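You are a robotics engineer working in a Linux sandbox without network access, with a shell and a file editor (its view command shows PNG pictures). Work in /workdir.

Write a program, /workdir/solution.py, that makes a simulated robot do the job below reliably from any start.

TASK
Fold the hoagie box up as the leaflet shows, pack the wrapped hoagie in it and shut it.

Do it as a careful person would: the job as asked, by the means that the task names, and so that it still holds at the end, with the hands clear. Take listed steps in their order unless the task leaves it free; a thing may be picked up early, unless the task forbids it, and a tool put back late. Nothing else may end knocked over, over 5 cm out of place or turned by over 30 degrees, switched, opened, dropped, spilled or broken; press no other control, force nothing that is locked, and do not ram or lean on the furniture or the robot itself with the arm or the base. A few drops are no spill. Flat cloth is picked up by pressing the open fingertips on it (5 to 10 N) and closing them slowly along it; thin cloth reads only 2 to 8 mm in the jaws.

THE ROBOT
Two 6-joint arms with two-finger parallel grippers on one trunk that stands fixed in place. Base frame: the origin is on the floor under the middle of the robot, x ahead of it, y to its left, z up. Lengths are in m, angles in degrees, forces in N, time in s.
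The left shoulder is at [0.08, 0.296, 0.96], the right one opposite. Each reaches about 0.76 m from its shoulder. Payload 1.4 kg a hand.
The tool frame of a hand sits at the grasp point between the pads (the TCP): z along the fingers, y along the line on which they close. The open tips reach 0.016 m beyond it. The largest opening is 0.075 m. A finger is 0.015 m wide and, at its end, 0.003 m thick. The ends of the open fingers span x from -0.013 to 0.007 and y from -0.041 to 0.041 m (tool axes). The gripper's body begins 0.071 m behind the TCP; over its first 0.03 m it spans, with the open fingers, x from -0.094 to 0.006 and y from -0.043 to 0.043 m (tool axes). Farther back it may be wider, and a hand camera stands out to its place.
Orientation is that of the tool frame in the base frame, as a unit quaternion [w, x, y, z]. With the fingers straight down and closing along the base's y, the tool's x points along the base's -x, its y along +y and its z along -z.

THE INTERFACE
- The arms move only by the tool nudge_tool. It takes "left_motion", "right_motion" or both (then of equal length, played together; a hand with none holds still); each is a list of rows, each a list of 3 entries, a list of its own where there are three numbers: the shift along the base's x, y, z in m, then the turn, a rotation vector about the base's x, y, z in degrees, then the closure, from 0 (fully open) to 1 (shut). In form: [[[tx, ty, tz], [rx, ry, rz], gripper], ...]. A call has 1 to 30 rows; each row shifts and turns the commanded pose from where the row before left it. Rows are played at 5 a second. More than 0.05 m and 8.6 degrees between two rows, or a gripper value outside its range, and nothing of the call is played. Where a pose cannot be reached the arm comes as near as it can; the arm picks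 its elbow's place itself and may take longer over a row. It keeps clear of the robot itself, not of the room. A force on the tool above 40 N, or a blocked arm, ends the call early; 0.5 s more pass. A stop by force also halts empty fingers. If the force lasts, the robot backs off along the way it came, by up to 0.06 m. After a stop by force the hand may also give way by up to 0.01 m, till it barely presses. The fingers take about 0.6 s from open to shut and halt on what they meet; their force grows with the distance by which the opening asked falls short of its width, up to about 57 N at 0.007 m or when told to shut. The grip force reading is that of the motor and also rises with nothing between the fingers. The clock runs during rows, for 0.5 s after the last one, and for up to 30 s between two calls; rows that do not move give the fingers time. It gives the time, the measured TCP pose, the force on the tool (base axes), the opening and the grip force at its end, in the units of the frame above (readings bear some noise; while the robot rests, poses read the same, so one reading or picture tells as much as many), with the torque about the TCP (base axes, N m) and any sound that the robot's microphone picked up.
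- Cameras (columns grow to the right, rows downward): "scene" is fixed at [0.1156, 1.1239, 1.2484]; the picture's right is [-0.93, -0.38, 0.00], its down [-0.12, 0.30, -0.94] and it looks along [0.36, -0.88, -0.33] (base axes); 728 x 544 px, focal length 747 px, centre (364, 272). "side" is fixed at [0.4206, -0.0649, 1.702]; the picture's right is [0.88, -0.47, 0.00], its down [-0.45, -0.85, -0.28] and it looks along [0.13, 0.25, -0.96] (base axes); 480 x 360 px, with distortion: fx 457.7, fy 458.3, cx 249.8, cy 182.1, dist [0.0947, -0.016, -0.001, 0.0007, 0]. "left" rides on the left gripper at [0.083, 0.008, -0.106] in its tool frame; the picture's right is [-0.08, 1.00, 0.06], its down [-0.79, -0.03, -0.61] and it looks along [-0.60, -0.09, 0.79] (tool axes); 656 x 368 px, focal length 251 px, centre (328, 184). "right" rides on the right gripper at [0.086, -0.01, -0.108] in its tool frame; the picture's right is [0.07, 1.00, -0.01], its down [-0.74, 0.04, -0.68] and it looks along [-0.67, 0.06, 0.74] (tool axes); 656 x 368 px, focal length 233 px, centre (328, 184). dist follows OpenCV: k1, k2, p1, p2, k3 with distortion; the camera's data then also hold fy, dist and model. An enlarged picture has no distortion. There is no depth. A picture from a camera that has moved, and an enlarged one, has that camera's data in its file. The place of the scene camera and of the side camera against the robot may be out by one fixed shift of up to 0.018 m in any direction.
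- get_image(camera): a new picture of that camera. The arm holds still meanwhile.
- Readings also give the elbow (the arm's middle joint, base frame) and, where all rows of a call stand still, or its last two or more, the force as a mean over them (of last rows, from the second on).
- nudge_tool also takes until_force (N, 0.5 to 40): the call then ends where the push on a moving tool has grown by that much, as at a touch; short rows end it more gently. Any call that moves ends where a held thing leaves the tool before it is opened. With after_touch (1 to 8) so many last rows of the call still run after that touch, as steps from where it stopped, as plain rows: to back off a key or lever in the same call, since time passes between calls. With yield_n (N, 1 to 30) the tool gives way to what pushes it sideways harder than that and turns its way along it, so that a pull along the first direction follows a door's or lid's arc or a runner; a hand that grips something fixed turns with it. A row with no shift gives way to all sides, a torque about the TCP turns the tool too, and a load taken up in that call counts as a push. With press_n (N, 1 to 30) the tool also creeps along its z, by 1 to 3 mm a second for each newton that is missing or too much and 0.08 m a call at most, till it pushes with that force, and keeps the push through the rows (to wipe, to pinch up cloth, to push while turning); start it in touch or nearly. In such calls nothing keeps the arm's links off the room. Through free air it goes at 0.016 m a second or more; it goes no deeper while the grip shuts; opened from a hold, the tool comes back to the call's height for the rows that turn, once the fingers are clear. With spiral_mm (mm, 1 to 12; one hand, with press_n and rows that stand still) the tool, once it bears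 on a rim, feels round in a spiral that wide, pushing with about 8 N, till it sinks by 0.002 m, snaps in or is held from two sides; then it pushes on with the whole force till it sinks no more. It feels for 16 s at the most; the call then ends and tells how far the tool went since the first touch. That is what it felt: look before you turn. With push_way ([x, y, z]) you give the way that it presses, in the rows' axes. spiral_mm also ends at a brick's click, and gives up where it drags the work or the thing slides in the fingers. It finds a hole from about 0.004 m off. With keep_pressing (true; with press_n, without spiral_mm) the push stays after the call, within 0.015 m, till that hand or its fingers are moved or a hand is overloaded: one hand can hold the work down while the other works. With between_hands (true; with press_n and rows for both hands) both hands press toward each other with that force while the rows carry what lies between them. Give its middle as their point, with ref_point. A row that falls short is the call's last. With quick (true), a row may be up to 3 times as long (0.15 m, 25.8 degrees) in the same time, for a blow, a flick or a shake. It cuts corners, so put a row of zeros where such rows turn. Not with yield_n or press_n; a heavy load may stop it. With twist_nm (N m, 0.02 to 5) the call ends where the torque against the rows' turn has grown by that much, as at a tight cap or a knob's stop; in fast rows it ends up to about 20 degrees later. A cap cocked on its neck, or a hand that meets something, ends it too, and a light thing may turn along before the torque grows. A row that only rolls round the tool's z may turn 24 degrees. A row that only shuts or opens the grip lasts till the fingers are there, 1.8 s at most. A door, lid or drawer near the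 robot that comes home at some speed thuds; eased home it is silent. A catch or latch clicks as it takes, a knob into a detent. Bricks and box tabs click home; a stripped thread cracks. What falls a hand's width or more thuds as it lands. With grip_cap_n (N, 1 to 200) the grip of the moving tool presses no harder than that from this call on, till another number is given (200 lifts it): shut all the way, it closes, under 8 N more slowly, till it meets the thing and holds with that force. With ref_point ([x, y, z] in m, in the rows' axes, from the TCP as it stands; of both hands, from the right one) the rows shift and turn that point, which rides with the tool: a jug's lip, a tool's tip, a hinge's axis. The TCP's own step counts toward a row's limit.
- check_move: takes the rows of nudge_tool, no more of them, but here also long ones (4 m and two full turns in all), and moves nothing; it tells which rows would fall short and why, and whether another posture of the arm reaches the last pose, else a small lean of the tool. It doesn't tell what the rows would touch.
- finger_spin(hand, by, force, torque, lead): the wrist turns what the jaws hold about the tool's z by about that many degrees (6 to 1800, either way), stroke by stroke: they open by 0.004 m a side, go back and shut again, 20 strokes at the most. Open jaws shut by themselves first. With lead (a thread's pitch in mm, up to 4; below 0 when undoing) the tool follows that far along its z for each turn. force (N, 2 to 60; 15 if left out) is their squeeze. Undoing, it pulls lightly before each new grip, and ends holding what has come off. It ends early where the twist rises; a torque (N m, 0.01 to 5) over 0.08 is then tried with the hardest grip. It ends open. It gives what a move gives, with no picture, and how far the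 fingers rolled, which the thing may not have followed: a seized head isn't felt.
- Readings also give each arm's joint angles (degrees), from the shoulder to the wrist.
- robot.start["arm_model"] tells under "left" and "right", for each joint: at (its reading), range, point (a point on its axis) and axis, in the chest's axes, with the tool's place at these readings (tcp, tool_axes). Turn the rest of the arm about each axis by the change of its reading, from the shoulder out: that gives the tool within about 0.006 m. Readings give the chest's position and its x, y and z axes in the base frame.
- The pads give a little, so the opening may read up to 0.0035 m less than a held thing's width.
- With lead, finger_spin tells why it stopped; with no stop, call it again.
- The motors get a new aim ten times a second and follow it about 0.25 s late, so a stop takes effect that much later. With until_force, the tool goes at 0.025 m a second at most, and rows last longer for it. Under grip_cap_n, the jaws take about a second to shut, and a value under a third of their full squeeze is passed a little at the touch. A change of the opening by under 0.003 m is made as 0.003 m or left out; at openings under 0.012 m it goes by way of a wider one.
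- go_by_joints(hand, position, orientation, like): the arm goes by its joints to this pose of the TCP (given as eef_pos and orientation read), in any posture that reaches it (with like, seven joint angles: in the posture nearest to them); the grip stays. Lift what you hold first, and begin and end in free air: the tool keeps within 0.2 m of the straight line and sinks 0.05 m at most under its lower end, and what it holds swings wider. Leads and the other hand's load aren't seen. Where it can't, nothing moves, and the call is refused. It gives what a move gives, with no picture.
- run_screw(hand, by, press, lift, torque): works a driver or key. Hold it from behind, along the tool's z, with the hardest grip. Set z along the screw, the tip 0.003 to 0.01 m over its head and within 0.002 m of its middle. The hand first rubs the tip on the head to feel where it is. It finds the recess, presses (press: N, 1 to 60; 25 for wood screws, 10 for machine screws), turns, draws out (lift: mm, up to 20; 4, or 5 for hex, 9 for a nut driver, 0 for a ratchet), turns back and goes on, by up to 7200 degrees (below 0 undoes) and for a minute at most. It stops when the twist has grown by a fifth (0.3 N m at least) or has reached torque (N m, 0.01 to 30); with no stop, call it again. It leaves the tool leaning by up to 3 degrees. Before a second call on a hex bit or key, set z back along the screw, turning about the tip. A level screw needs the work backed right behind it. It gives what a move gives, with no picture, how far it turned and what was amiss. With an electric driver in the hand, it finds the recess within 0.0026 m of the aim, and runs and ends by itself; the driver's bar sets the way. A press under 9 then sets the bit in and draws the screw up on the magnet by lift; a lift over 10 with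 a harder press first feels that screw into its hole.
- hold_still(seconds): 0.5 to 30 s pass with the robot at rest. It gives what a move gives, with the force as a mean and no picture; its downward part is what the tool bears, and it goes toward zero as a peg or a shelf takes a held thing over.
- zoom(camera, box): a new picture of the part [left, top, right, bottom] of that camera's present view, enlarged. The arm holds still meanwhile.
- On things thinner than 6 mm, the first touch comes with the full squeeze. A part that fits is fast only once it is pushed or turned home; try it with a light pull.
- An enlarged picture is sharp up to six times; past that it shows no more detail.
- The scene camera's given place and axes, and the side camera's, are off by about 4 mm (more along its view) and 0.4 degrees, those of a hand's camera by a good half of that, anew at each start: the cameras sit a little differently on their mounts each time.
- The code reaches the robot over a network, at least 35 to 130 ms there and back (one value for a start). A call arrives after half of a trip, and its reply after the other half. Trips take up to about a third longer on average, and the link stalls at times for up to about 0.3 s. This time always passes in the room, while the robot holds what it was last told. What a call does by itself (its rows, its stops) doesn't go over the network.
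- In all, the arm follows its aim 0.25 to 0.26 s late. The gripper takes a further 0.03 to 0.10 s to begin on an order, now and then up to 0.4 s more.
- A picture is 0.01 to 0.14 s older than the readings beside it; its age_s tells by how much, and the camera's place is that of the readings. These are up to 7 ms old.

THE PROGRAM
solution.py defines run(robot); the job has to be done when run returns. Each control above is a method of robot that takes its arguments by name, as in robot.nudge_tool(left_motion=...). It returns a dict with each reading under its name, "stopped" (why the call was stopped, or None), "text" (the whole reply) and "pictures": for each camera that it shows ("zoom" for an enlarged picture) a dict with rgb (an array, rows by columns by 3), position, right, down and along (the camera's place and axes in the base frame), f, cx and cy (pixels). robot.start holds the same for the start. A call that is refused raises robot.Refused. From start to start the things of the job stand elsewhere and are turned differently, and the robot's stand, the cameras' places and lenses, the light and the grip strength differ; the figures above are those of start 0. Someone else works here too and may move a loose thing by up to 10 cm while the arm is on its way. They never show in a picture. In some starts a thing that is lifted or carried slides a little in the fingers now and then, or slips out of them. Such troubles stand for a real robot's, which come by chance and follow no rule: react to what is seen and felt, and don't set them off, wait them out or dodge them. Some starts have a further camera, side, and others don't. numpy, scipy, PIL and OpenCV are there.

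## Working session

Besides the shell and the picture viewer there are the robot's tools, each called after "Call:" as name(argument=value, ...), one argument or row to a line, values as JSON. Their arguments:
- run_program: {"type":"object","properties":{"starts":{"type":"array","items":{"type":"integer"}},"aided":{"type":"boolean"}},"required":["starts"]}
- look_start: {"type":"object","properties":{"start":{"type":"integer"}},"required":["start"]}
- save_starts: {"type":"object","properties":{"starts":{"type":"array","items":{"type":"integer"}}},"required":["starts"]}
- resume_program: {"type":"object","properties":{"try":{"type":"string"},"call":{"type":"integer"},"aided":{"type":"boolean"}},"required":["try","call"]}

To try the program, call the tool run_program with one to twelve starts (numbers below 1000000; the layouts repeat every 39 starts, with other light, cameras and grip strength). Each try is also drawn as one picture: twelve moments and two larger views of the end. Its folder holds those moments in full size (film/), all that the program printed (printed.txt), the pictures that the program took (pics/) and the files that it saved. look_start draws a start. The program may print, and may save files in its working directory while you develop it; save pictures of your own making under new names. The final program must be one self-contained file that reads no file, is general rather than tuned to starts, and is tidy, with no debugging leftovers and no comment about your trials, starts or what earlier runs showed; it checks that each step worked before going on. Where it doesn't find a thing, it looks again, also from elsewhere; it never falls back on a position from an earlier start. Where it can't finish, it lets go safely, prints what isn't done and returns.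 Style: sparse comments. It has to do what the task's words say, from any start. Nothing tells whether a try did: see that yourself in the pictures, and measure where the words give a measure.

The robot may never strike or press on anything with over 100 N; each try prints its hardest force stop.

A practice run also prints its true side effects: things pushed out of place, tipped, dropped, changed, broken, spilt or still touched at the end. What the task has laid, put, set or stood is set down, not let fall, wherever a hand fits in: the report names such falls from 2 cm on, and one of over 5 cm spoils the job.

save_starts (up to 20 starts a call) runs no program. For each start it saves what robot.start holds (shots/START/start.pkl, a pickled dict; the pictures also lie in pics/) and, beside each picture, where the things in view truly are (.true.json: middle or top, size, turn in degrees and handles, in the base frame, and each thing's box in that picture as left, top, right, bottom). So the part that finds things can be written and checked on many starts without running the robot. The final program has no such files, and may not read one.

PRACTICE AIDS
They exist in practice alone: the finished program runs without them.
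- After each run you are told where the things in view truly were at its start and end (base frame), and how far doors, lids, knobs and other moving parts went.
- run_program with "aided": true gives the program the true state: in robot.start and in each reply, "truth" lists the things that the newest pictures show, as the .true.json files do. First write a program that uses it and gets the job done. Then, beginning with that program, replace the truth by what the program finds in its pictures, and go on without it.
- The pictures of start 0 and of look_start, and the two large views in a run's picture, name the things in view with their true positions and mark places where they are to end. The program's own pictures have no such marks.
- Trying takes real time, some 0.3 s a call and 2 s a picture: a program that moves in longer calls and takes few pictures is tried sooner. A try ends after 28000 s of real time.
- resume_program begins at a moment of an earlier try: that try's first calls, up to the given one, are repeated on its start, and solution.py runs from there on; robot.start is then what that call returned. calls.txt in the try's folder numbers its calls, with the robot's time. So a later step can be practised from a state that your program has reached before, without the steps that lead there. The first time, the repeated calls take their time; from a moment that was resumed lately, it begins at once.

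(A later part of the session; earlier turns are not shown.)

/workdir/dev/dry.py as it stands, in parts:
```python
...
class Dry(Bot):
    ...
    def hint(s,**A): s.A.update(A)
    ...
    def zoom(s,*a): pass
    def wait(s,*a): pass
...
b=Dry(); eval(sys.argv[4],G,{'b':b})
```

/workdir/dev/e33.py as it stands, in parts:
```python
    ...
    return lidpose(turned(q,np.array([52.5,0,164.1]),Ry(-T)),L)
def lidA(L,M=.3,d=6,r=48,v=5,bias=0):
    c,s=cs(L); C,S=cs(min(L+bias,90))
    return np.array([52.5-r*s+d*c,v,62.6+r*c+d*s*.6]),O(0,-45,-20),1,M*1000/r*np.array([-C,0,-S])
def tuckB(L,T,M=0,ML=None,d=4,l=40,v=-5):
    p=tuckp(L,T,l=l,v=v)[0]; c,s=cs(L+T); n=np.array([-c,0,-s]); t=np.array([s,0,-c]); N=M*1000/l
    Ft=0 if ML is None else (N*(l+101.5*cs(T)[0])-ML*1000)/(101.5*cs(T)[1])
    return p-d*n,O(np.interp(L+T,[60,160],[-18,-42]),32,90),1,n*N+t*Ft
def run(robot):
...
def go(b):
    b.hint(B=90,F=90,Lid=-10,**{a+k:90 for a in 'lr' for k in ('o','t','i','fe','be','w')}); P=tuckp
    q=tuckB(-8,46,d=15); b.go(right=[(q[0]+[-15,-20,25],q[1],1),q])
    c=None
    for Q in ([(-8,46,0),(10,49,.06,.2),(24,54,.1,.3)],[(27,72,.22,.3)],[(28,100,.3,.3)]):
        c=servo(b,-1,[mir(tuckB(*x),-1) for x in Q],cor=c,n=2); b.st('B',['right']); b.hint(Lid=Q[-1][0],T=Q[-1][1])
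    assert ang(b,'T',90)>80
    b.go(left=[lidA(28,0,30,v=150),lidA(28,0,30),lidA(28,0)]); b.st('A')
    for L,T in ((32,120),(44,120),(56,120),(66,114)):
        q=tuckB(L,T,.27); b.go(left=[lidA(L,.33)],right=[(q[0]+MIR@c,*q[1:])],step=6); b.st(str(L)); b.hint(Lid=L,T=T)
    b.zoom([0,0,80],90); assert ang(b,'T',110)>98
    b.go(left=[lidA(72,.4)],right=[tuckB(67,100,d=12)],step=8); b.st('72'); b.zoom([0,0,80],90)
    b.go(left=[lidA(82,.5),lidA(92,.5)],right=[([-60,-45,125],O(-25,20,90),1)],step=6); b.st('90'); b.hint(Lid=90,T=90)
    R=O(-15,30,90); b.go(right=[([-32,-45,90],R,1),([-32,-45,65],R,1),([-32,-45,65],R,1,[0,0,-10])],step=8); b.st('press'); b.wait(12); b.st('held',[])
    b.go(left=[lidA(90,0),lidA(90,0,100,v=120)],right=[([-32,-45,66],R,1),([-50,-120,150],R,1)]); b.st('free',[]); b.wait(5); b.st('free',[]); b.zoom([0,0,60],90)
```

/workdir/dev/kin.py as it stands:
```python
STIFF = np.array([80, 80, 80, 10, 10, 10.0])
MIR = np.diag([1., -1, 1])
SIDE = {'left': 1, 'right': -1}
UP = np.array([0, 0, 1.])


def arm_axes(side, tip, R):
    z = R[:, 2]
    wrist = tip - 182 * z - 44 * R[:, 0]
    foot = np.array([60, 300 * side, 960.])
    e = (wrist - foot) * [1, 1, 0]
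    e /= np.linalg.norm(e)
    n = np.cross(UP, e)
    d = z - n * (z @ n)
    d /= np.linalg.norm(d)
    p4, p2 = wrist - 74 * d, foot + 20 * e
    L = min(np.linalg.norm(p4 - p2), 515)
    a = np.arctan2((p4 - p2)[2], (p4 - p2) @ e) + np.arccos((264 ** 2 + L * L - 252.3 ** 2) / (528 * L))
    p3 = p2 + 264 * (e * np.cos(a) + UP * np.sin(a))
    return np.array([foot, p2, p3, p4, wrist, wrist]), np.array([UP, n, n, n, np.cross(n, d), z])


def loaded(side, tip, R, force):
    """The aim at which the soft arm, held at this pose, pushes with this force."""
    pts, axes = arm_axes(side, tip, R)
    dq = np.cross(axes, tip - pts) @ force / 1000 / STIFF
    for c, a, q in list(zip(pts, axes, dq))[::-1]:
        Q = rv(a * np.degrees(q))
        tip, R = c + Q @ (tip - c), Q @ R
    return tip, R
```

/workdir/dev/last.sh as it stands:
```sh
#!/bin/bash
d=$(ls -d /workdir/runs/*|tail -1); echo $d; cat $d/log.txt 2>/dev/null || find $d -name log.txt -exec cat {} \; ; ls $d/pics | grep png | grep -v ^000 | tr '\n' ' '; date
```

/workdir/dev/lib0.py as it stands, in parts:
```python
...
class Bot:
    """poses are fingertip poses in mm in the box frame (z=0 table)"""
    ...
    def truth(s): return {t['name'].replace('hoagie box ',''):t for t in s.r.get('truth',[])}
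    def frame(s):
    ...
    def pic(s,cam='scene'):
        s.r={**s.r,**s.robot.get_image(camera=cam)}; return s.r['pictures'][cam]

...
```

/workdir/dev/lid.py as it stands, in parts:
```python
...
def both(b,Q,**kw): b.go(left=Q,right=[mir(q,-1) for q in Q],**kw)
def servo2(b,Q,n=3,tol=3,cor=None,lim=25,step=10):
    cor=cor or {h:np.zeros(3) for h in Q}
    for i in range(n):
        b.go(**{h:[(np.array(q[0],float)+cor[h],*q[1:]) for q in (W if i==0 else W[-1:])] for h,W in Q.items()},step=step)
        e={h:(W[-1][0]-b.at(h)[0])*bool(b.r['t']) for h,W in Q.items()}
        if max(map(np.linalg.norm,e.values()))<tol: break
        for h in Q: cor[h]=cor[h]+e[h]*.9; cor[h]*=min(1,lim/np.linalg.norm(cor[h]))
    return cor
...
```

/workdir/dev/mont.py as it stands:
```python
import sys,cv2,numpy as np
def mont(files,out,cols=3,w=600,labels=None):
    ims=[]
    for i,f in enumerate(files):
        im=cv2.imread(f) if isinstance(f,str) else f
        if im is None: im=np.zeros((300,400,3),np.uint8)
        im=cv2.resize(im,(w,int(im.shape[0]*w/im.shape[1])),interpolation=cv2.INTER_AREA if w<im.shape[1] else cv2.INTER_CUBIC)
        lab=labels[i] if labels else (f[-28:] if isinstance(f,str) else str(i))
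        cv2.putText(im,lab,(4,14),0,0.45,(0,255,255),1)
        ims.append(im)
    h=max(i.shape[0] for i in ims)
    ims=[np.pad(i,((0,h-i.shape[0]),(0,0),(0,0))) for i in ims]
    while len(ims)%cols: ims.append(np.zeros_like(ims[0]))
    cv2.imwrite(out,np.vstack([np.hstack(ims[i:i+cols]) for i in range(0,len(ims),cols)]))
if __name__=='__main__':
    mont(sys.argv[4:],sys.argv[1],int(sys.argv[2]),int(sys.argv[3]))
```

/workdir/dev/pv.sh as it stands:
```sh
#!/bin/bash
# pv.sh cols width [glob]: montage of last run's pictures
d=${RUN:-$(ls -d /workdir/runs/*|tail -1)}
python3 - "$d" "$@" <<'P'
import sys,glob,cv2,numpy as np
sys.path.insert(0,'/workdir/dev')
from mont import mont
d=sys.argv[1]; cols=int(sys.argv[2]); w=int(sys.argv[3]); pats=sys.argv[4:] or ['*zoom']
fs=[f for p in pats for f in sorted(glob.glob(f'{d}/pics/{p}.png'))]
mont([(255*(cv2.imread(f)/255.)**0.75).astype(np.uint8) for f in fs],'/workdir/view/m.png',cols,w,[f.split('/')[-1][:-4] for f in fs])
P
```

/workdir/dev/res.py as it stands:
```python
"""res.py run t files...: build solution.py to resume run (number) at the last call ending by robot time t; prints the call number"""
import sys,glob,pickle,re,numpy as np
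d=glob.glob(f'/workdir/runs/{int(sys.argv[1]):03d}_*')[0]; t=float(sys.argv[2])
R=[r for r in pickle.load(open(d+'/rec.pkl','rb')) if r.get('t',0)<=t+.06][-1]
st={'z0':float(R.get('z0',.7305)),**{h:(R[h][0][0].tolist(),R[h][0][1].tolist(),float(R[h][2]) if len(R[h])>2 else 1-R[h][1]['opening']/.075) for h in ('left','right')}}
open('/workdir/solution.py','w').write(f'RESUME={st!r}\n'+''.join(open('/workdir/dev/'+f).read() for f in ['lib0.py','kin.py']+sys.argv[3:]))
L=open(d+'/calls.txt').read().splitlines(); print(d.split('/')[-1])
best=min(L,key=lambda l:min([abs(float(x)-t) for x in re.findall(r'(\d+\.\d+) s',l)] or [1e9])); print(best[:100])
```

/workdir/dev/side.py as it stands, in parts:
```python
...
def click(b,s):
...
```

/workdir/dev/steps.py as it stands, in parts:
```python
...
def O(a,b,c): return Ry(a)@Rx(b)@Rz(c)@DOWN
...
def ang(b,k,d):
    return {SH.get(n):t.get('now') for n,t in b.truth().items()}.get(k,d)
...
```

View /workdir/view/m.png

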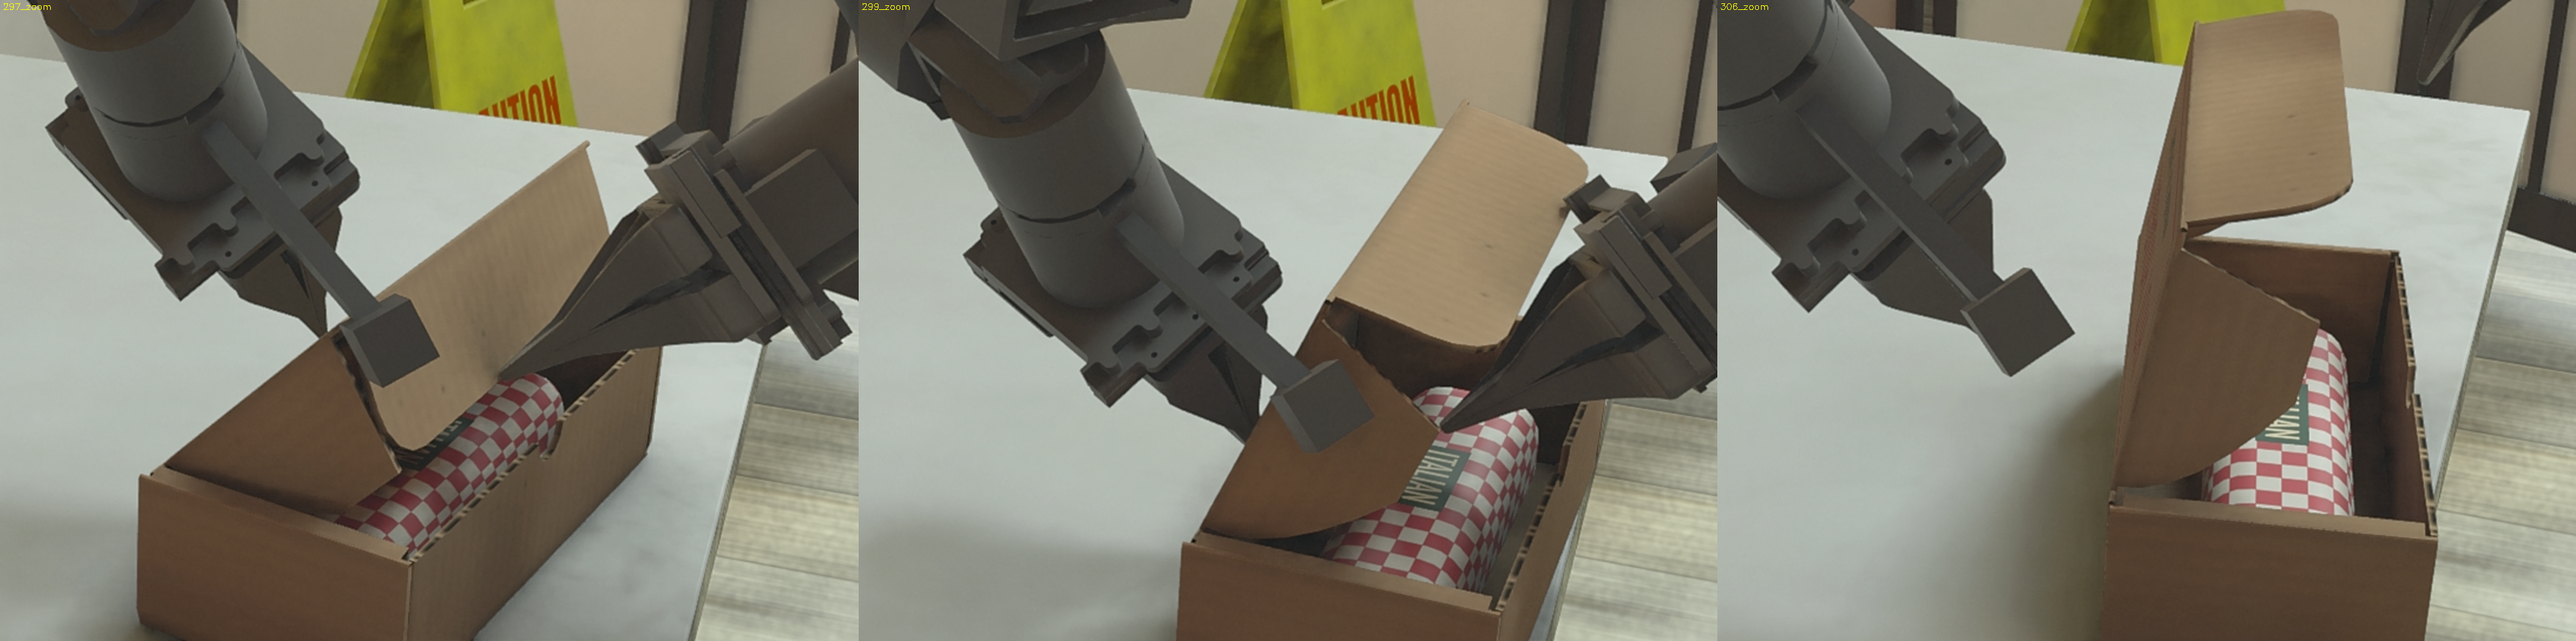

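```bash
cd /workdir
python3 - <<'P'
s=open('dev/e33.py').read()
s=s.replace("d=6,r=48,v=5,bias=0","d=4,r=74,v=0,bias=0").replace("O(0,-45,-20)","O(0,-30,-90)").replace("d=4,l=40,v=-5","d=4,l=40,v=0").replace("[-18,-42]),32,90)","[-18,-45]),22,90)")
s=s.replace("[(28,100,.3,.3)])","[(29,108,.3,.3)])")
a=s.index("    b.go(left=[lidA(28,0,30,v=150)"); c=s.index("    b.zoom([0,0,80],90); assert")
s=s[:a]+'''    b.go(left=[lidA(30,0,30,v=150),lidA(30,0,30),lidA(30,0)]); b.st('A')
    c=None
    for L,T in ((34,118),(44,118),(54,118),(66,112)):
        c=servo2(b,{'left':[lidA(L,.3)],'right':[tuckB(L,T,.23,.05)]},cor=c,n=2,step=6,lim=15); b.st(str(L)); b.hint(Lid=L,T=T)
'''+s[c:]
s=s.replace("assert ang(b,'T',110)>98","assert ang(b,'T',110)>98 and ang(b,'Lid',66)>58")
open('dev/e33.py','w').write(s)
P
python3 dev/dry.py .395 -.02 -9 'go(b)' steps.py side.py lid.py e33.py; python3 dev/res.py 66 400.4 steps.py side.py lid.py e33.py
```

```text
11 go 26 [hands 3 @2.0]
12 go 27 [hands 0 @1.3]
13 go 28 [hands 0 @1.0]
066_start10
219 400.4 s nudge_tool
```

```bash
cd /workdir && python3 - <<'P'
s=open('dev/e33.py').read()
a=s.index("    b.go(left=[lidA(72,.4)]")
s=s[:a]+'''    q=tuckB(67,100,d=25,l=25); b.go(left=[lidA(74,.4)],right=[q],step=8); b.st('72'); b.zoom([0,0,80],90)
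    b.go(right=[([-80,-200,120],O(-15,30,90),1)]); b.go(left=[lidA(82,.5),lidA(90,.8)],step=6); b.st('90',['left']); b.hint(Lid=90,T=90)
    b.wait(12); b.st('held',[])
    b.go(left=[lidA(90,0),lidA(90,0,100,v=120)]); b.st('free',[]); b.wait(5); b.st('free',[]); b.zoom([0,0,60],90)
'''
open('dev/e33.py','w').write(s)
P
python3 dev/dry.py .395 -.02 -9 'go(b)' steps.py side.py lid.py e33.py; python3 dev/res.py 66 400.4 steps.py side.py lid.py e33.py
```

```text
066_start10
219 400.4 s nudge_tool
```

Call:
resume_program(
  try="066_start10",
  call=219,
  aided=true,
)

```text
start 10: the program ran to its end; ended at 452 s after 27 calls; force stops 0; side effects: none; picture: runs/069_start10/film.png
truly, at the start (base frame, m): hoagie box middle [0.439, 0.093, 0.732], turned -92.0 degrees; wrapped hoagie middle [0.616, -0.139, 0.753], turned -10.0 degrees; hoagie box inside top [0.443, 0.093, 0.733], turned -92.0 degrees; hoagie box right front ear middle [0.353, -0.04, 0.732], turned to -0.0 degrees (shut 90.0, open 0.0); hoagie box right inner wall middle [0.432, -0.12, 0.732], turned to 0.0 degrees (shut 90.0, open 0.0); hoagie box right wall top middle [0.433, -0.087, 0.732], turned to 0.0 degrees (shut 90.0, open 0.0); hoagie box right outer wall middle [0.435, -0.053, 0.732], turned to 0.0 degrees (shut 90.0, open 0.0); hoagie box left front ear middle [0.362, 0.231, 0.732], turned to -0.0 degrees (shut 90.0, open 0.0); hoagie box front wall middle [0.357, 0.096, 0.732], turned to -0.0 degrees (shut 90.0, open 0.0); hoagie box left outer wall middle [0.444, 0.24, 0.732], turned to -0.0 degrees (shut 90.0, open 0.0); hoagie box right back ear middle [0.516, -0.045, 0.732], turned to 0.0 degrees (shut 90.0, open 0.0); hoagie box left wall top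 middle [0.445, 0.273, 0.732], turned to 0.0 degrees (shut 90.0, open 0.0); hoagie box left inner wall middle [0.446, 0.307, 0.732], turned to 0.0 degrees (shut 90.0, open 0.0); hoagie box left back ear middle [0.525, 0.226, 0.732], turned to 0.0 degrees (shut 90.0, open 0.0); hoagie box back wall middle [0.522, 0.09, 0.732], turned to -0.0 degrees (shut 90.0, open 0.0); hoagie box right lid wing middle [0.6, -0.039, 0.732], turned to 0.0 degrees (shut 90.0, open 0.0)
truly, at the end (base frame, m): hoagie box middle [0.401, -0.016, 0.732], turned -96.0 degrees; wrapped hoagie middle [0.396, -0.01, 0.756], turned 84.0 degrees; hoagie box inside top [0.405, -0.017, 0.733], turned -96.0 degrees; hoagie box left wall top middle [0.413, 0.096, 0.793], turned to 79.8 degrees (shut 90.0, open 0.0); hoagie box left lid wing middle [0.413, 0.084, 0.768], turned to 98.1 degrees (shut 90.0, open 0.0); hoagie box left inner wall middle [0.413, 0.092, 0.764], turned to 99.4 degrees (shut 90.0, open 0.0); hoagie box left outer wall middle [0.414, 0.099, 0.762], turned to 89.6 degrees (shut 90.0, open 0.0); hoagie box right wall top middle [0.388, -0.128, 0.793], turned to 79.1 degrees (shut 90.0, open 0.0); hoagie box lid middle [0.401, -0.016, 0.79], turned to 91.4 degrees (shut 90.0, open 0.0); hoagie box right front ear middle [0.358, -0.125, 0.761], turned to 89.5 degrees (shut 90.0, open 0.0); hoagie box right outer wall middle [0.388, -0.132, 0.762], turned to 89.6 degrees (shut 90.0, open 0.0); hoagie box right inner wall middle [0.388, -0.125, 0.764], turned to 100.1 degrees (shut 90.0, open 0.0); hoagie box right lid wing middle [0.39, -0.118, 0.768], turned to 96.6 degrees (shut 90.0, open 0.0); hoagie box front wall middle [0.348, -0.011, 0.762], turned to 89.2 degrees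 (shut 90.0, open 0.0); hoagie box tuck flap middle [0.351, -0.011, 0.761], turned to 88.2 degrees (shut 90.0, open 0.0); hoagie box back wall middle [0.452, -0.022, 0.762], turned to 91.2 degrees (shut 90.0, open 0.0)
truly, parts that move: hoagie box right front ear turns from 90 (shut) to 0 (open) degrees: -0 at the start, -0 to 89.5 on the way, 89.5 at the end; hoagie box right inner wall turns from 90 (shut) to 0 (open) degrees: 0 at the start, 0 to 100.1 on the way, 100.1 at the end; hoagie box right wall top turns from 90 (shut) to 0 (open) degrees: 0 at the start, 0 to 79.1 on the way, 79.1 at the end; hoagie box right outer wall turns from 90 (shut) to 0 (open) degrees: 0 at the start, 0 to 89.6 on the way, 89.6 at the end; hoagie box left front ear turns from 90 (shut) to 0 (open) degrees: -0 at the start, -0 to 89.5 on the way, 89.5 at the end; hoagie box front wall turns from 90 (shut) to 0 (open) degrees: -0 at the start, -0 to 89.5 on the way, 89.2 at the end; hoagie box left outer wall turns from 90 (shut) to 0 (open) degrees: -0 at the start, -0 to 89.6 on the way, 89.6 at the end; hoagie box right back ear turns from 90 (shut) to 0 (open) degrees: 0 at the start, 0 to 89.5 on the way, 89.5 at the end
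```

```bash
cd /workdir && bash dev/last.sh; bash dev/pv.sh 3 450 2>/dev/null
```

```text
/workdir/runs/069_start10
B t406.7 R[-30 -3 163] d[-9 -1 -4] f[0 -2 0] | F=89.5 B=91.3 Lid=24.6 T=56.9 lfe=89.5 lbe=89.5 lo=89.6 lt=79.8 rt=79.1 li=99.4 ri=100.1 lw=99.2 rw=96.7 | box[0 0 1] y-98 t0
B t408.8 R[-33 -4 149] d[-7 -2 -9] f[-1 -2 3] | Lid=26.3 T=74.8 | box[0 0 1] y-98 t0
B t411.1 R[-28 -4 121] d[-6 -1 -13] f[-2 -2 5] | Lid=31.7 T=113.2 rfe=89.5 | box[0 0 1] y-98 t0
A t414.9 L[19 3 129] d[-0 -3 -1] f[4 -1 1] R[-28 -4 121] d[-6 -1 -13] f[-2 -1 5] |  | box[0 0 1] y-98 t0
34 t418.1 L[9 3 125] d[-21 -1 -13] f[0 1 0] R[-26 -5 111] d[6 -2 0] f[-4 -2 3] | Lid=37.5 T=115.7 ro=89.6 | box[7 0 1] y-96 t0
44 t420.3 L[7 -0 116] d[-28 1 -15] f[3 0 3] R[-33 1 99] d[5 -3 3] f[-3 1 2] | Lid=44.2 T=113.9 | box[7 0 1] y-96 t0
54 t422.2 L[-2 -1 107] d[-30 3 -16] f[5 -1 3] R[-39 -0 83] d[8 -1 6] f[-3 0 0] | Lid=54.6 T=113.0 | box[7 0 1] y-96 t0
66 t424.2 L[-9 -1 95] d[-35 6 -18] f[5 -1 2] R[-45 1 65] d[10 -1 8] f[-4 -2 2] | Lid=66.7 T=106.7 lw=98.7 | box[7 0 1] y-96 t0
72 t426.2 L[-12 1 89] d[-30 13 -24] f[3 -1 3] R[-71 -1 79] d[0 1 4] f[-0 1 -1] | Lid=71.6 T=103.0 lw=98.3 | box[6 -0 1] y-96 t0
90 t430.8 L[-19 5 65] d[-31 21 -36] f[0 -1 11] | Lid=91.4 T=88.2 | box[3 2 1] y-96 t0
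held t443.4 |  | box[3 2 1] y-96 t0
free t445.9 |  | box[3 2 1] y-96 t0
free t451.5 |  | box[3 2 1] y-96 t0
283_side.png 301_scene.png 302_zoom.png 304_zoom.png 311_zoom.png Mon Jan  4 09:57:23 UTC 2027
```

View /workdir/view/m.png

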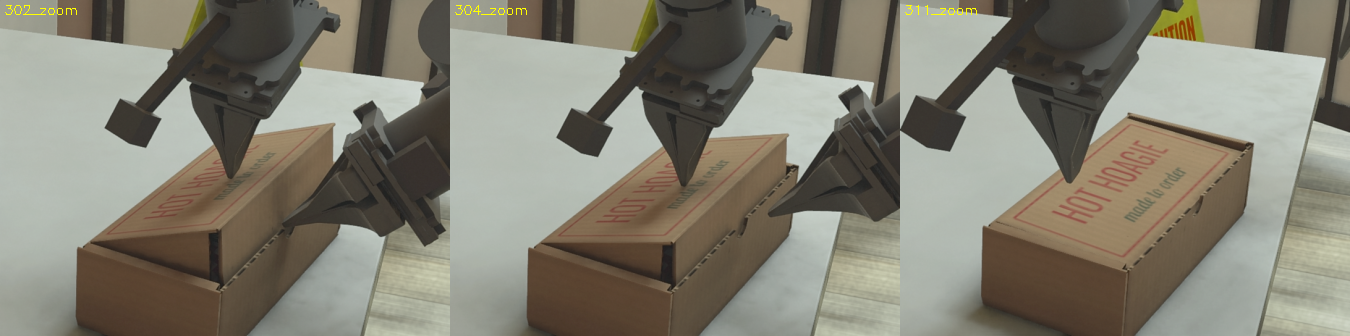

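```bash
cd /workdir
cp dev/e33.py dev/shut_ok.py; cat runs/069_start10/calls.txt | awk '{print $4}' | sort | uniq -c; tail -3 runs/069_start10/calls.txt; ls shots | wc -l; python3 - <<'P'
import pickle
for n in range(39):
    s=pickle.load(open(f'/workdir/shots/{n}/start.pkl','rb'))
    P=s['pictures']; c=P['scene']
    print(n,[round(x,2) for x in c['position']],[round(x,2) for x in c['along']],round(c['f']),c['rgb'].shape[:2], ('side',[round(x,2) for x in P['side']['position']]) if 'side' in P else '', round(P['left']['f']),P['left']['rgb'].shape[:2], 'dist' in c, 'dist' in P['left'], 'dist' in P['right'])
P
```

```text
     20 get_image
     16 hold_still
    206 nudge_tool
      4 zoom
244 445.9 s nudge_tool
245 451.5 s hold_still
246 451.7 s zoom
39
0 [np.float64(0.12), np.float64(1.12), np.float64(1.25)] [np.float64(0.36), np.float64(-0.88), np.float64(-0.33)] 747 (544, 728) ('side', [np.float64(0.42), np.float64(-0.06), np.float64(1.7)]) 251 (368, 656) False False False
1 [np.float64(0.28), np.float64(0.83), np.float64(1.25)] [np.float64(0.24), np.float64(-0.83), np.float64(-0.5)] 581 (544, 728) ('side', [np.float64(0.24), np.float64(-0.34), np.float64(1.8)]) 230 (368, 656) False False False
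2 [np.float64(0.51), np.float64(-0.91), np.float64(1.22)] [np.float64(0.11), np.float64(0.94), np.float64(-0.32)] 747 (544, 728) ('side', [np.float64(0.43), np.float64(-0.24), np.float64(1.8)]) 243 (368, 656) False False False
3 [np.float64(0.38), np.float64(0.81), np.float64(1.17)] [np.float64(0.11), np.float64(-0.91), np.float64(-0.41)] 634 (544, 728) ('side', [np.float64(0.31), np.float64(0.2), np.float64(1.76)]) 252 (368, 656) False False False
4 [np.float64(0.05), np.float64(1.15), np.float64(1.34)] [np.float64(0.41), np.float64(-0.81), np.float64(-0.41)] 747 (544, 728) ('side', [np.float64(0.84), np.float64(-0.02), np.float64(1.81)]) 242 (368, 656) False False False
5 [np.float64(-0.02), np.float64(1.43), np.float64(1.35)] [np.float64(0.33), np.float64(-0.89), np.float64(-0.31)] 747 (544, 728) ('side', [np.float64(0.16), np.float64(-0.49), np.float64(2.08)]) 237 (368, 656) False False False
6 [np.float64(0.16), np.float64(-0.99), np.float64(1.32)] [np.float64(0.33), np.float64(0.86), np.float64(-0.39)] 747 (544, 728) ('side', [np.float64(0.41), np.float64(-0.18), np.float64(1.66)]) 261 (368, 656) False False False
7 [np.float64(0.16), np.float64(0.74), np.float64(1.09)] [np.float64(0.36), np.float64(-0.88), np.float64(-0.32)] 675 (544, 728) ('side', [np.float64(0.32), np.float64(-0.33), np.float64(1.74)]) 230 (368, 656) False False False
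8 [np.float64(0.15), np.float64(0.88), np.float64(1.3)] [np.float64(0.47), np.float64(-0.72), np.float64(-0.52)] 644 (544, 728) ('side', [np.float64(0.32), np.float64(0.31), np.float64(1.81)]) 249 (368, 656) False False False
9 [np.float64(-0.04), np.float64(0.74), np.float64(1.26)] [np.float64(0.63), np.float64(-0.57), np.float64(-0.52)] 731 (544, 728) ('side', [np.float64(0.27), np.float64(0.05), np.float64(1.84)]) 209 (368, 656) False False False
10 [np.float64(0.16), np.float64(0.76), np.float64(1.19)] [np.float64(0.42), np.float64(-0.81), np.float64(-0.42)] 649 (544, 728) ('side', [np.float64(0.34), np.float64(-0.13), np.float64(1.69)]) 217 (368, 656) False False False
11 [np.float64(0.39), np.float64(0.84), np.float64(1.03)] [np.float64(0.15), np.float64(-0.97), np.float64(-0.21)] 598 (544, 728) ('side', [np.float64(0.28), np.float64(-0.16), np.float64(1.73)]) 250 (368, 656) False False False
12 [np.float64(0.38), np.float64(0.77), np.float64(1.2)] [np.float64(0.05), np.float64(-0.9), np.float64(-0.43)] 630 (544, 728) ('side', [np.float64(0.25), np.float64(-0.12), np.float64(1.69)]) 235 (368, 656) False False False
13 [np.float64(0.12), np.float64(0.87), np.float64(1.19)] [np.float64(0.44), np.float64(-0.8), np.float64(-0.42)] 614 (544, 728) ('side', [np.float64(0.14), np.float64(0.01), np.float64(2.17)]) 215 (368, 656) False False False
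14 [np.float64(-0.02), np.float64(0.67), np.float64(1.23)] [np.float64(0.61), np.float64(-0.65), np.float64(-0.46)] 658 (544, 728) ('side', [np.float64(0.49), np.float64(-0.32), np.float64(1.76)]) 220 (368, 656) False False False
15 [np.float64(0.28), np.float64(0.96), np.float64(1.1)] [np.float64(0.33), np.float64(-0.9), np.float64(-0.29)] 656 (544, 728) ('side', [np.float64(0.46), np.float64(0.35), np.float64(1.72)]) 242 (368, 656) False False False
16 [np.float64(-0.1), np.float64(0.61), np.float64(1.21)] [np.float64(0.62), np.float64(-0.64), np.float64(-0.45)] 646 (544, 728) ('side', [np.float64(0.37), np.float64(-0.35), np.float64(1.71)]) 248 (368, 656) False False False
17 [np.float64(0.03), np.float64(0.61), np.float64(1.19)] [np.float64(0.61), np.float64(-0.68), np.float64(-0.41)] 702 (544, 728) ('side', [np.float64(0.3), np.float64(-0.24), np.float64(1.76)]) 228 (368, 656) False False False
18 [np.float64(0.21), np.float64(-0.55), np.float64(1.11)] [np.float64(0.36), np.float64(0.89), np.float64(-0.28)] 677 (544, 728) ('side', [np.float64(0.23), np.float64(0.34), np.float64(2.04)]) 250 (368, 656) False False False
19 [np.float64(0.11), np.float64(-0.61), np.float64(1.1)] [np.float64(0.45), np.float64(0.85), np.float64(-0.28)] 747 (544, 728) ('side', [np.float64(0.73), np.float64(0.09), np.float64(1.68)]) 223 (368, 656) False False False
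20 [np.float64(0.08), np.float64(0.71), np.float64(1.05)] [np.float64(0.57), np.float64(-0.79), np.float64(-0.23)] 658 (544, 728) ('side', [np.float64(0.31), np.float64(-0.26), np.float64(1.79)]) 230 (368, 656) False False False
21 [np.float64(0.07), np.float64(-0.92), np.float64(1.16)] [np.float64(0.34), np.float64(0.9), np.float64(-0.27)] 747 (544, 728) ('side', [np.float64(0.17), np.float64(-0.19), np.float64(1.8)]) 253 (368, 656) False False False
22 [np.float64(0.26), np.float64(1.21), np.float64(1.1)] [np.float64(0.26), np.float64(-0.95), np.float64(-0.17)] 747 (544, 728) ('side', [np.float64(0.45), np.float64(0.07), np.float64(1.78)]) 256 (368, 656) False False False
23 [np.float64(0.48), np.float64(-0.86), np.float64(1.21)] [np.float64(0.08), np.float64(0.94), np.float64(-0.34)] 747 (544, 728) ('side', [np.float64(0.38), np.float64(-0.18), np.float64(1.8)]) 259 (368, 656) False False False
24 [np.float64(0.02), np.float64(0.8), np.float64(1.12)] [np.float64(0.58), np.float64(-0.75), np.float64(-0.33)] 727 (544, 728) ('side', [np.float64(0.35), np.float64(0.2), np.float64(1.8)]) 210 (368, 656) False False False
25 [np.float64(-0.08), np.float64(1.06), np.float64(1.19)] [np.float64(0.53), np.float64(-0.8), np.float64(-0.28)] 747 (544, 728) ('side', [np.float64(0.32), np.float64(-0.35), np.float64(1.78)]) 232 (368, 656) False False False
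26 [np.float64(-0.26), np.float64(1.05), np.float64(1.21)] [np.float64(0.62), np.float64(-0.73), np.float64(-0.3)] 747 (544, 728) ('side', [np.float64(0.15), np.float64(0.29), np.float64(2.12)]) 249 (368, 656) False False False
27 [np.float64(0.18), np.float64(1.13), np.float64(1.31)] [np.float64(0.23), np.float64(-0.88), np.float64(-0.42)] 747 (544, 728) ('side', [np.float64(0.44), np.float64(-0.16), np.float64(1.81)]) 230 (368, 656) False False False
28 [np.float64(0.26), np.float64(0.82), np.float64(1.15)] [np.float64(0.3), np.float64(-0.89), np.float64(-0.35)] 658 (544, 728) ('side', [np.float64(0.69), np.float64(0.06), np.float64(1.7)]) 245 (368, 656) False False False
29 [np.float64(0.16), np.float64(0.85), np.float64(1.17)] [np.float64(0.28), np.float64(-0.86), np.float64(-0.43)] 602 (544, 728) ('side', [np.float64(0.29), np.float64(-0.12), np.float64(1.78)]) 234 (368, 656) False False False
30 [np.float64(0.07), np.float64(-0.59), np.float64(1.22)] [np.float64(0.55), np.float64(0.7), np.float64(-0.45)] 747 (544, 728) ('side', [np.float64(0.37), np.float64(-0.23), np.float64(1.68)]) 213 (368, 656) False False False
31 [np.float64(0.08), np.float64(0.82), np.float64(1.27)] [np.float64(0.43), np.float64(-0.75), np.float64(-0.51)] 661 (544, 728) ('side', [np.float64(0.37), np.float64(-0.04), np.float64(1.8)]) 254 (368, 656) False False False
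32 [np.float64(0.45), np.float64(0.85), np.float64(1.11)] [np.float64(0.06), np.float64(-0.94), np.float64(-0.33)] 565 (544, 728) ('side', [np.float64(0.67), np.float64(-0.23), np.float64(1.8)]) 214 (368, 656) False False False
33 [np.float64(0.06), np.float64(0.73), np.float64(1.2)] [np.float64(0.53), np.float64(-0.73), np.float64(-0.42)] 668 (544, 728) ('side', [np.float64(0.32), np.float64(-0.01), np.float64(1.79)]) 217 (368, 656) False False False
34 [np.float64(0.21), np.float64(0.82), np.float64(1.28)] [np.float64(0.3), np.float64(-0.78), np.float64(-0.55)] 650 (544, 728) ('side', [np.float64(0.49), np.float64(-0.08), np.float64(1.82)]) 221 (368, 656) False False False
35 [np.float64(0.57), np.float64(0.97), np.float64(1.23)] [np.float64(0.02), np.float64(-0.89), np.float64(-0.45)] 624 (544, 728) ('side', [np.float64(0.36), np.float64(-0.12), np.float64(1.84)]) 216 (368, 656) False False False
36 [np.float64(0.24), np.float64(0.82), np.float64(1.19)] [np.float64(0.3), np.float64(-0.83), np.float64(-0.47)] 610 (544, 728) ('side', [np.float64(0.23), np.float64(-0.25), np.float64(1.74)]) 230 (368, 656) False False False
37 [np.float64(-0.11), np.float64(0.63), np.float64(1.16)] [np.float64(0.65), np.float64(-0.66), np.float64(-0.36)] 677 (544, 728) ('side', [np.float64(0.63), np.float64(-0.05), np.float64(1.81)]) 251 (368, 656) False False False
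38 [np.float64(0.14), np.float64(0.77), np.float64(1.28)] [np.float64(0.41), np.float64(-0.77), np.float64(-0.49)] 660 (544, 728) ('side', [np.float64(0.65), np.float64(-0.19), np.float64(1.78)]) 207 (368, 656) False False False
```

```bash
cd /workdir && python3 - <<'P'
import json,glob,numpy as np,cv2,sys
sys.path.insert(0,'dev')
from mont import mont
o=[]
for n in range(39):
    T={}
    for f in glob.glob(f'shots/{n}/pics/*.true.json'):
        d=json.load(open(f)); d=d if isinstance(d,list) else d.get('things',d)
        for t in d: T[t['name']]=t
    if n==0: print(T['hoagie box'],T['hoagie box lid'],T['wrapped hoagie'],list(T))
    o.append((n,T['hoagie box']['size'],T.get('wrapped hoagie',{}).get('size')))
print(set(str(x[1:]) for x in o))
mont([cv2.imread(f'shots/{n}/pics/000_{c}.png') for n in (1,2,3,5,7,9,11,13,18,22,26,35) for c in ('left',)],'view/m.png',3,520,[str(n) for n in (1,2,3,5,7,9,11,13,18,22,26,35)])
P
```

```text
{'name': 'hoagie box', 'centre': [0.451, 0.101, 0.741], 'size': [0.231, 0.105, 0.003], 'yaw': -75.0, 'tilt': 0, 'foot_top_z': [0.739, 0.742], 'box': [167, 102, 334, 199]} {'name': 'hoagie box lid', 'centre': [0.61, 0.142, 0.741], 'moves': 'turns', 'axis': [0.25, -0.97, 0.0], 'pivot': [0.561, 0.129, 0.741], 'now': -0.0, 'shut_open': [90.0, 0.0], 'box': [279, 198, 355, 250]} {'name': 'wrapped hoagie', 'centre': [0.699, -0.092, 0.762], 'size': [0.18, 0.055, 0.045], 'yaw': -18.0, 'tilt': 0, 'foot_top_z': [0.739, 0.784], 'box': [169, 233, 203, 294]} ['hoagie box', 'wrapped hoagie', 'hoagie box inside', 'hoagie box left front ear', 'hoagie box left outer wall', 'hoagie box left wall top', 'hoagie box left inner wall', 'hoagie box right front ear', 'hoagie box left back ear', 'hoagie box front wall', 'hoagie box right wall top', 'hoagie box right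 outer wall', 'hoagie box right inner wall', 'hoagie box back wall', 'hoagie box left lid wing', 'hoagie box lid']
{'([0.231, 0.105, 0.003], [0.18, 0.055, 0.045])'}
```

View /workdir/view/m.png

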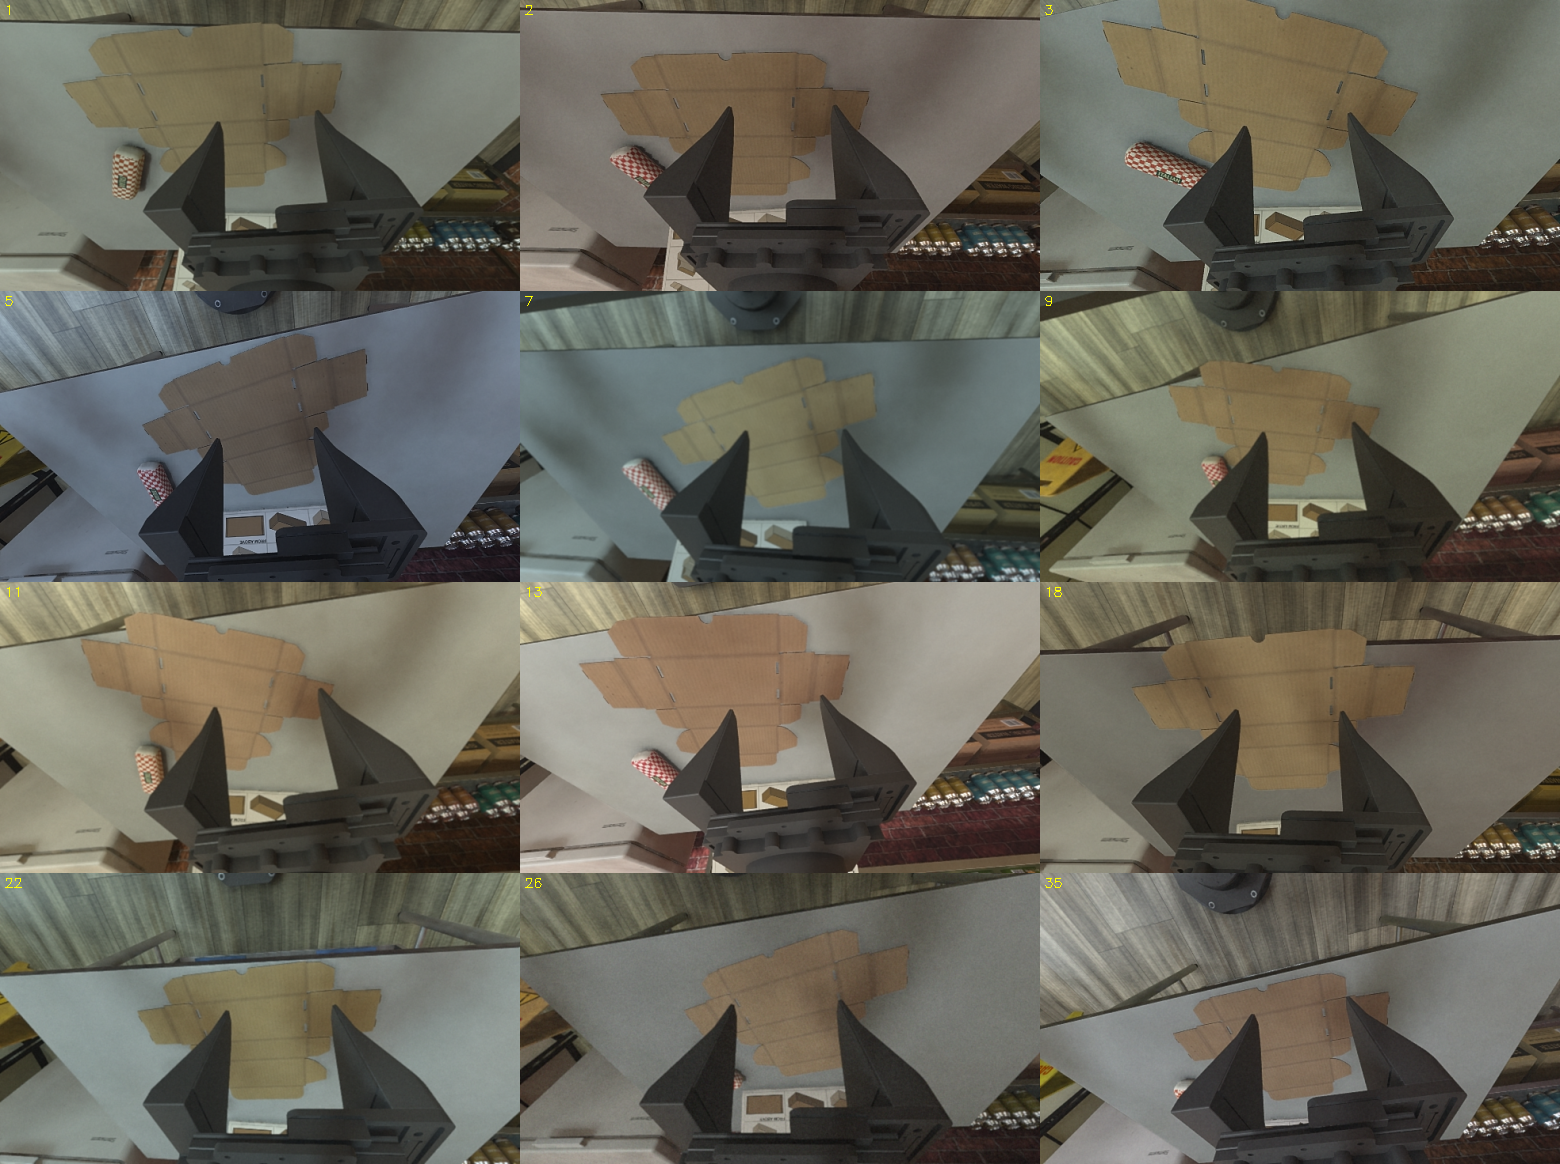

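```bash
cd /workdir && df -h . | tail -1; du -sh runs; cat > dev/e34.py <<'E'
import cv2
def run(robot):
    b=Bot(robot); b.pic('side'); b.frame(); go(b)
def go(b):
    D=[]; T=b.truth(); b.F=np.eye(3); b.o=np.array([.42,.03,b.o[2]])
    P=[([-60,130,170],(0,0,0)),([-50,110,90],(-20,-20,0)),([-50,110,90],(0,-20,-90)),([-40,130,70],(-40,-20,-90)),([40,150,110],(0,-50,-90)),([0,160,90],(-10,-58,0)),([0,150,110],(-30,-45,60)),([-30,230,90],(8,-20,90)),([-20,130,80],(-30,0,0)),([-50,110,90],(0,-20,-90)),([20,130,130],(-50,0,0)),([-60,130,170],(0,0,0))]
    for p,o in P:
        both(b,[(p,O(*o),1)]); r={k:v for k,v in b.r.items() if k not in ('pictures','truth')}
        D.append((r,{h:b.pic(h) for h in SIDE},dict(getattr(b,'cmd',{}))))
    pickle.dump((T,D),open('cal.pkl','wb'))
E
python3 dev/dry.py .42 .03 0 'go(b)' steps.py side.py lid.py e34.py; cat dev/lib0.py dev/kin.py dev/steps.py dev/side.py dev/lid.py dev/e34.py > solution.py; python3 - <<'P'
import json,glob,numpy as np
o=''
for n in range(39):
    T={}
    for f in glob.glob(f'/workdir/shots/{n}/pics/*.true.json'):
        d=json.load(open(f)); d=d if isinstance(d,list) else d.get('things',d)
        for t in d: T[t['name']]=t
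    b,h=T['hoagie box'],T['wrapped hoagie']
    o+=f"{n}:({b['centre'][0]*1000:.0f},{b['centre'][1]*1000:.0f},{b['yaw']+90:.0f}) h({h['centre'][0]*1000:.0f},{h['centre'][1]*1000:.0f},{h['yaw']:.0f}); "
print(o)
P
```

```text
/dev/vda        252G  1.9G   80G   3% /
271M	runs
0:(451,101,15) h(699,-92,-18); 1:(384,119,-1) h(555,-118,-33); 2:(476,92,1) h(637,-142,20); 3:(407,117,-18) h(565,-128,49); 4:(457,195,38) h(648,-74,-18); 5:(408,59,13) h(610,-220,-4); 6:(473,12,-7) h(642,-208,-35); 7:(407,92,14) h(566,-234,12); 8:(441,307,-35) h(677,5,-2); 9:(408,237,-15) h(598,8,-7); 10:(439,93,-2) h(616,-139,-10); 11:(400,27,-23) h(602,-233,-24); 12:(344,46,13) h(515,-209,11); 13:(394,208,-6) h(634,-41,8); 14:(399,145,12) h(574,-94,10); 15:(480,209,18) h(723,-4,-5); 16:(368,145,7) h(571,-91,-8); 17:(452,68,-9) h(529,-231,-20); 18:(434,173,9) h(689,-21,2); 19:(368,121,20) h(613,-93,7); 20:(459,83,-8) h(659,-160,31); 21:(353,72,8) h(535,-188,-20); 22:(462,51,1) h(680,-133,28); 23:(388,136,19) h(651,-110,-40); 24:(432,239,-7) h(584,-5,-1); 25:(437,144,-1) h(618,-92,-17); 26:(451,248,15) h(669,35,28); 27:(378,136,-14) h(544,-124,-41); 28:(434,94,1) h(617,-135,13); 29:(304,204,1) h(553,-54,15); 30:(409,40,-9) h(602,-192,-12); 31:(375,257,-14) h(568,33,15); 32:(395,120,-10) h(595,-178,-37); 33:(361,151,-10) h(555,-97,-27); 34:(405,213,-21) h(611,-110,-11); 35:(494,232,3) h(702,-79,-12); 36:(405,178,-17) h(609,-48,33); 37:(402,176,-21) h(575,-94,4); 38:(337,125,-17) h(497,-157,-9); 
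```

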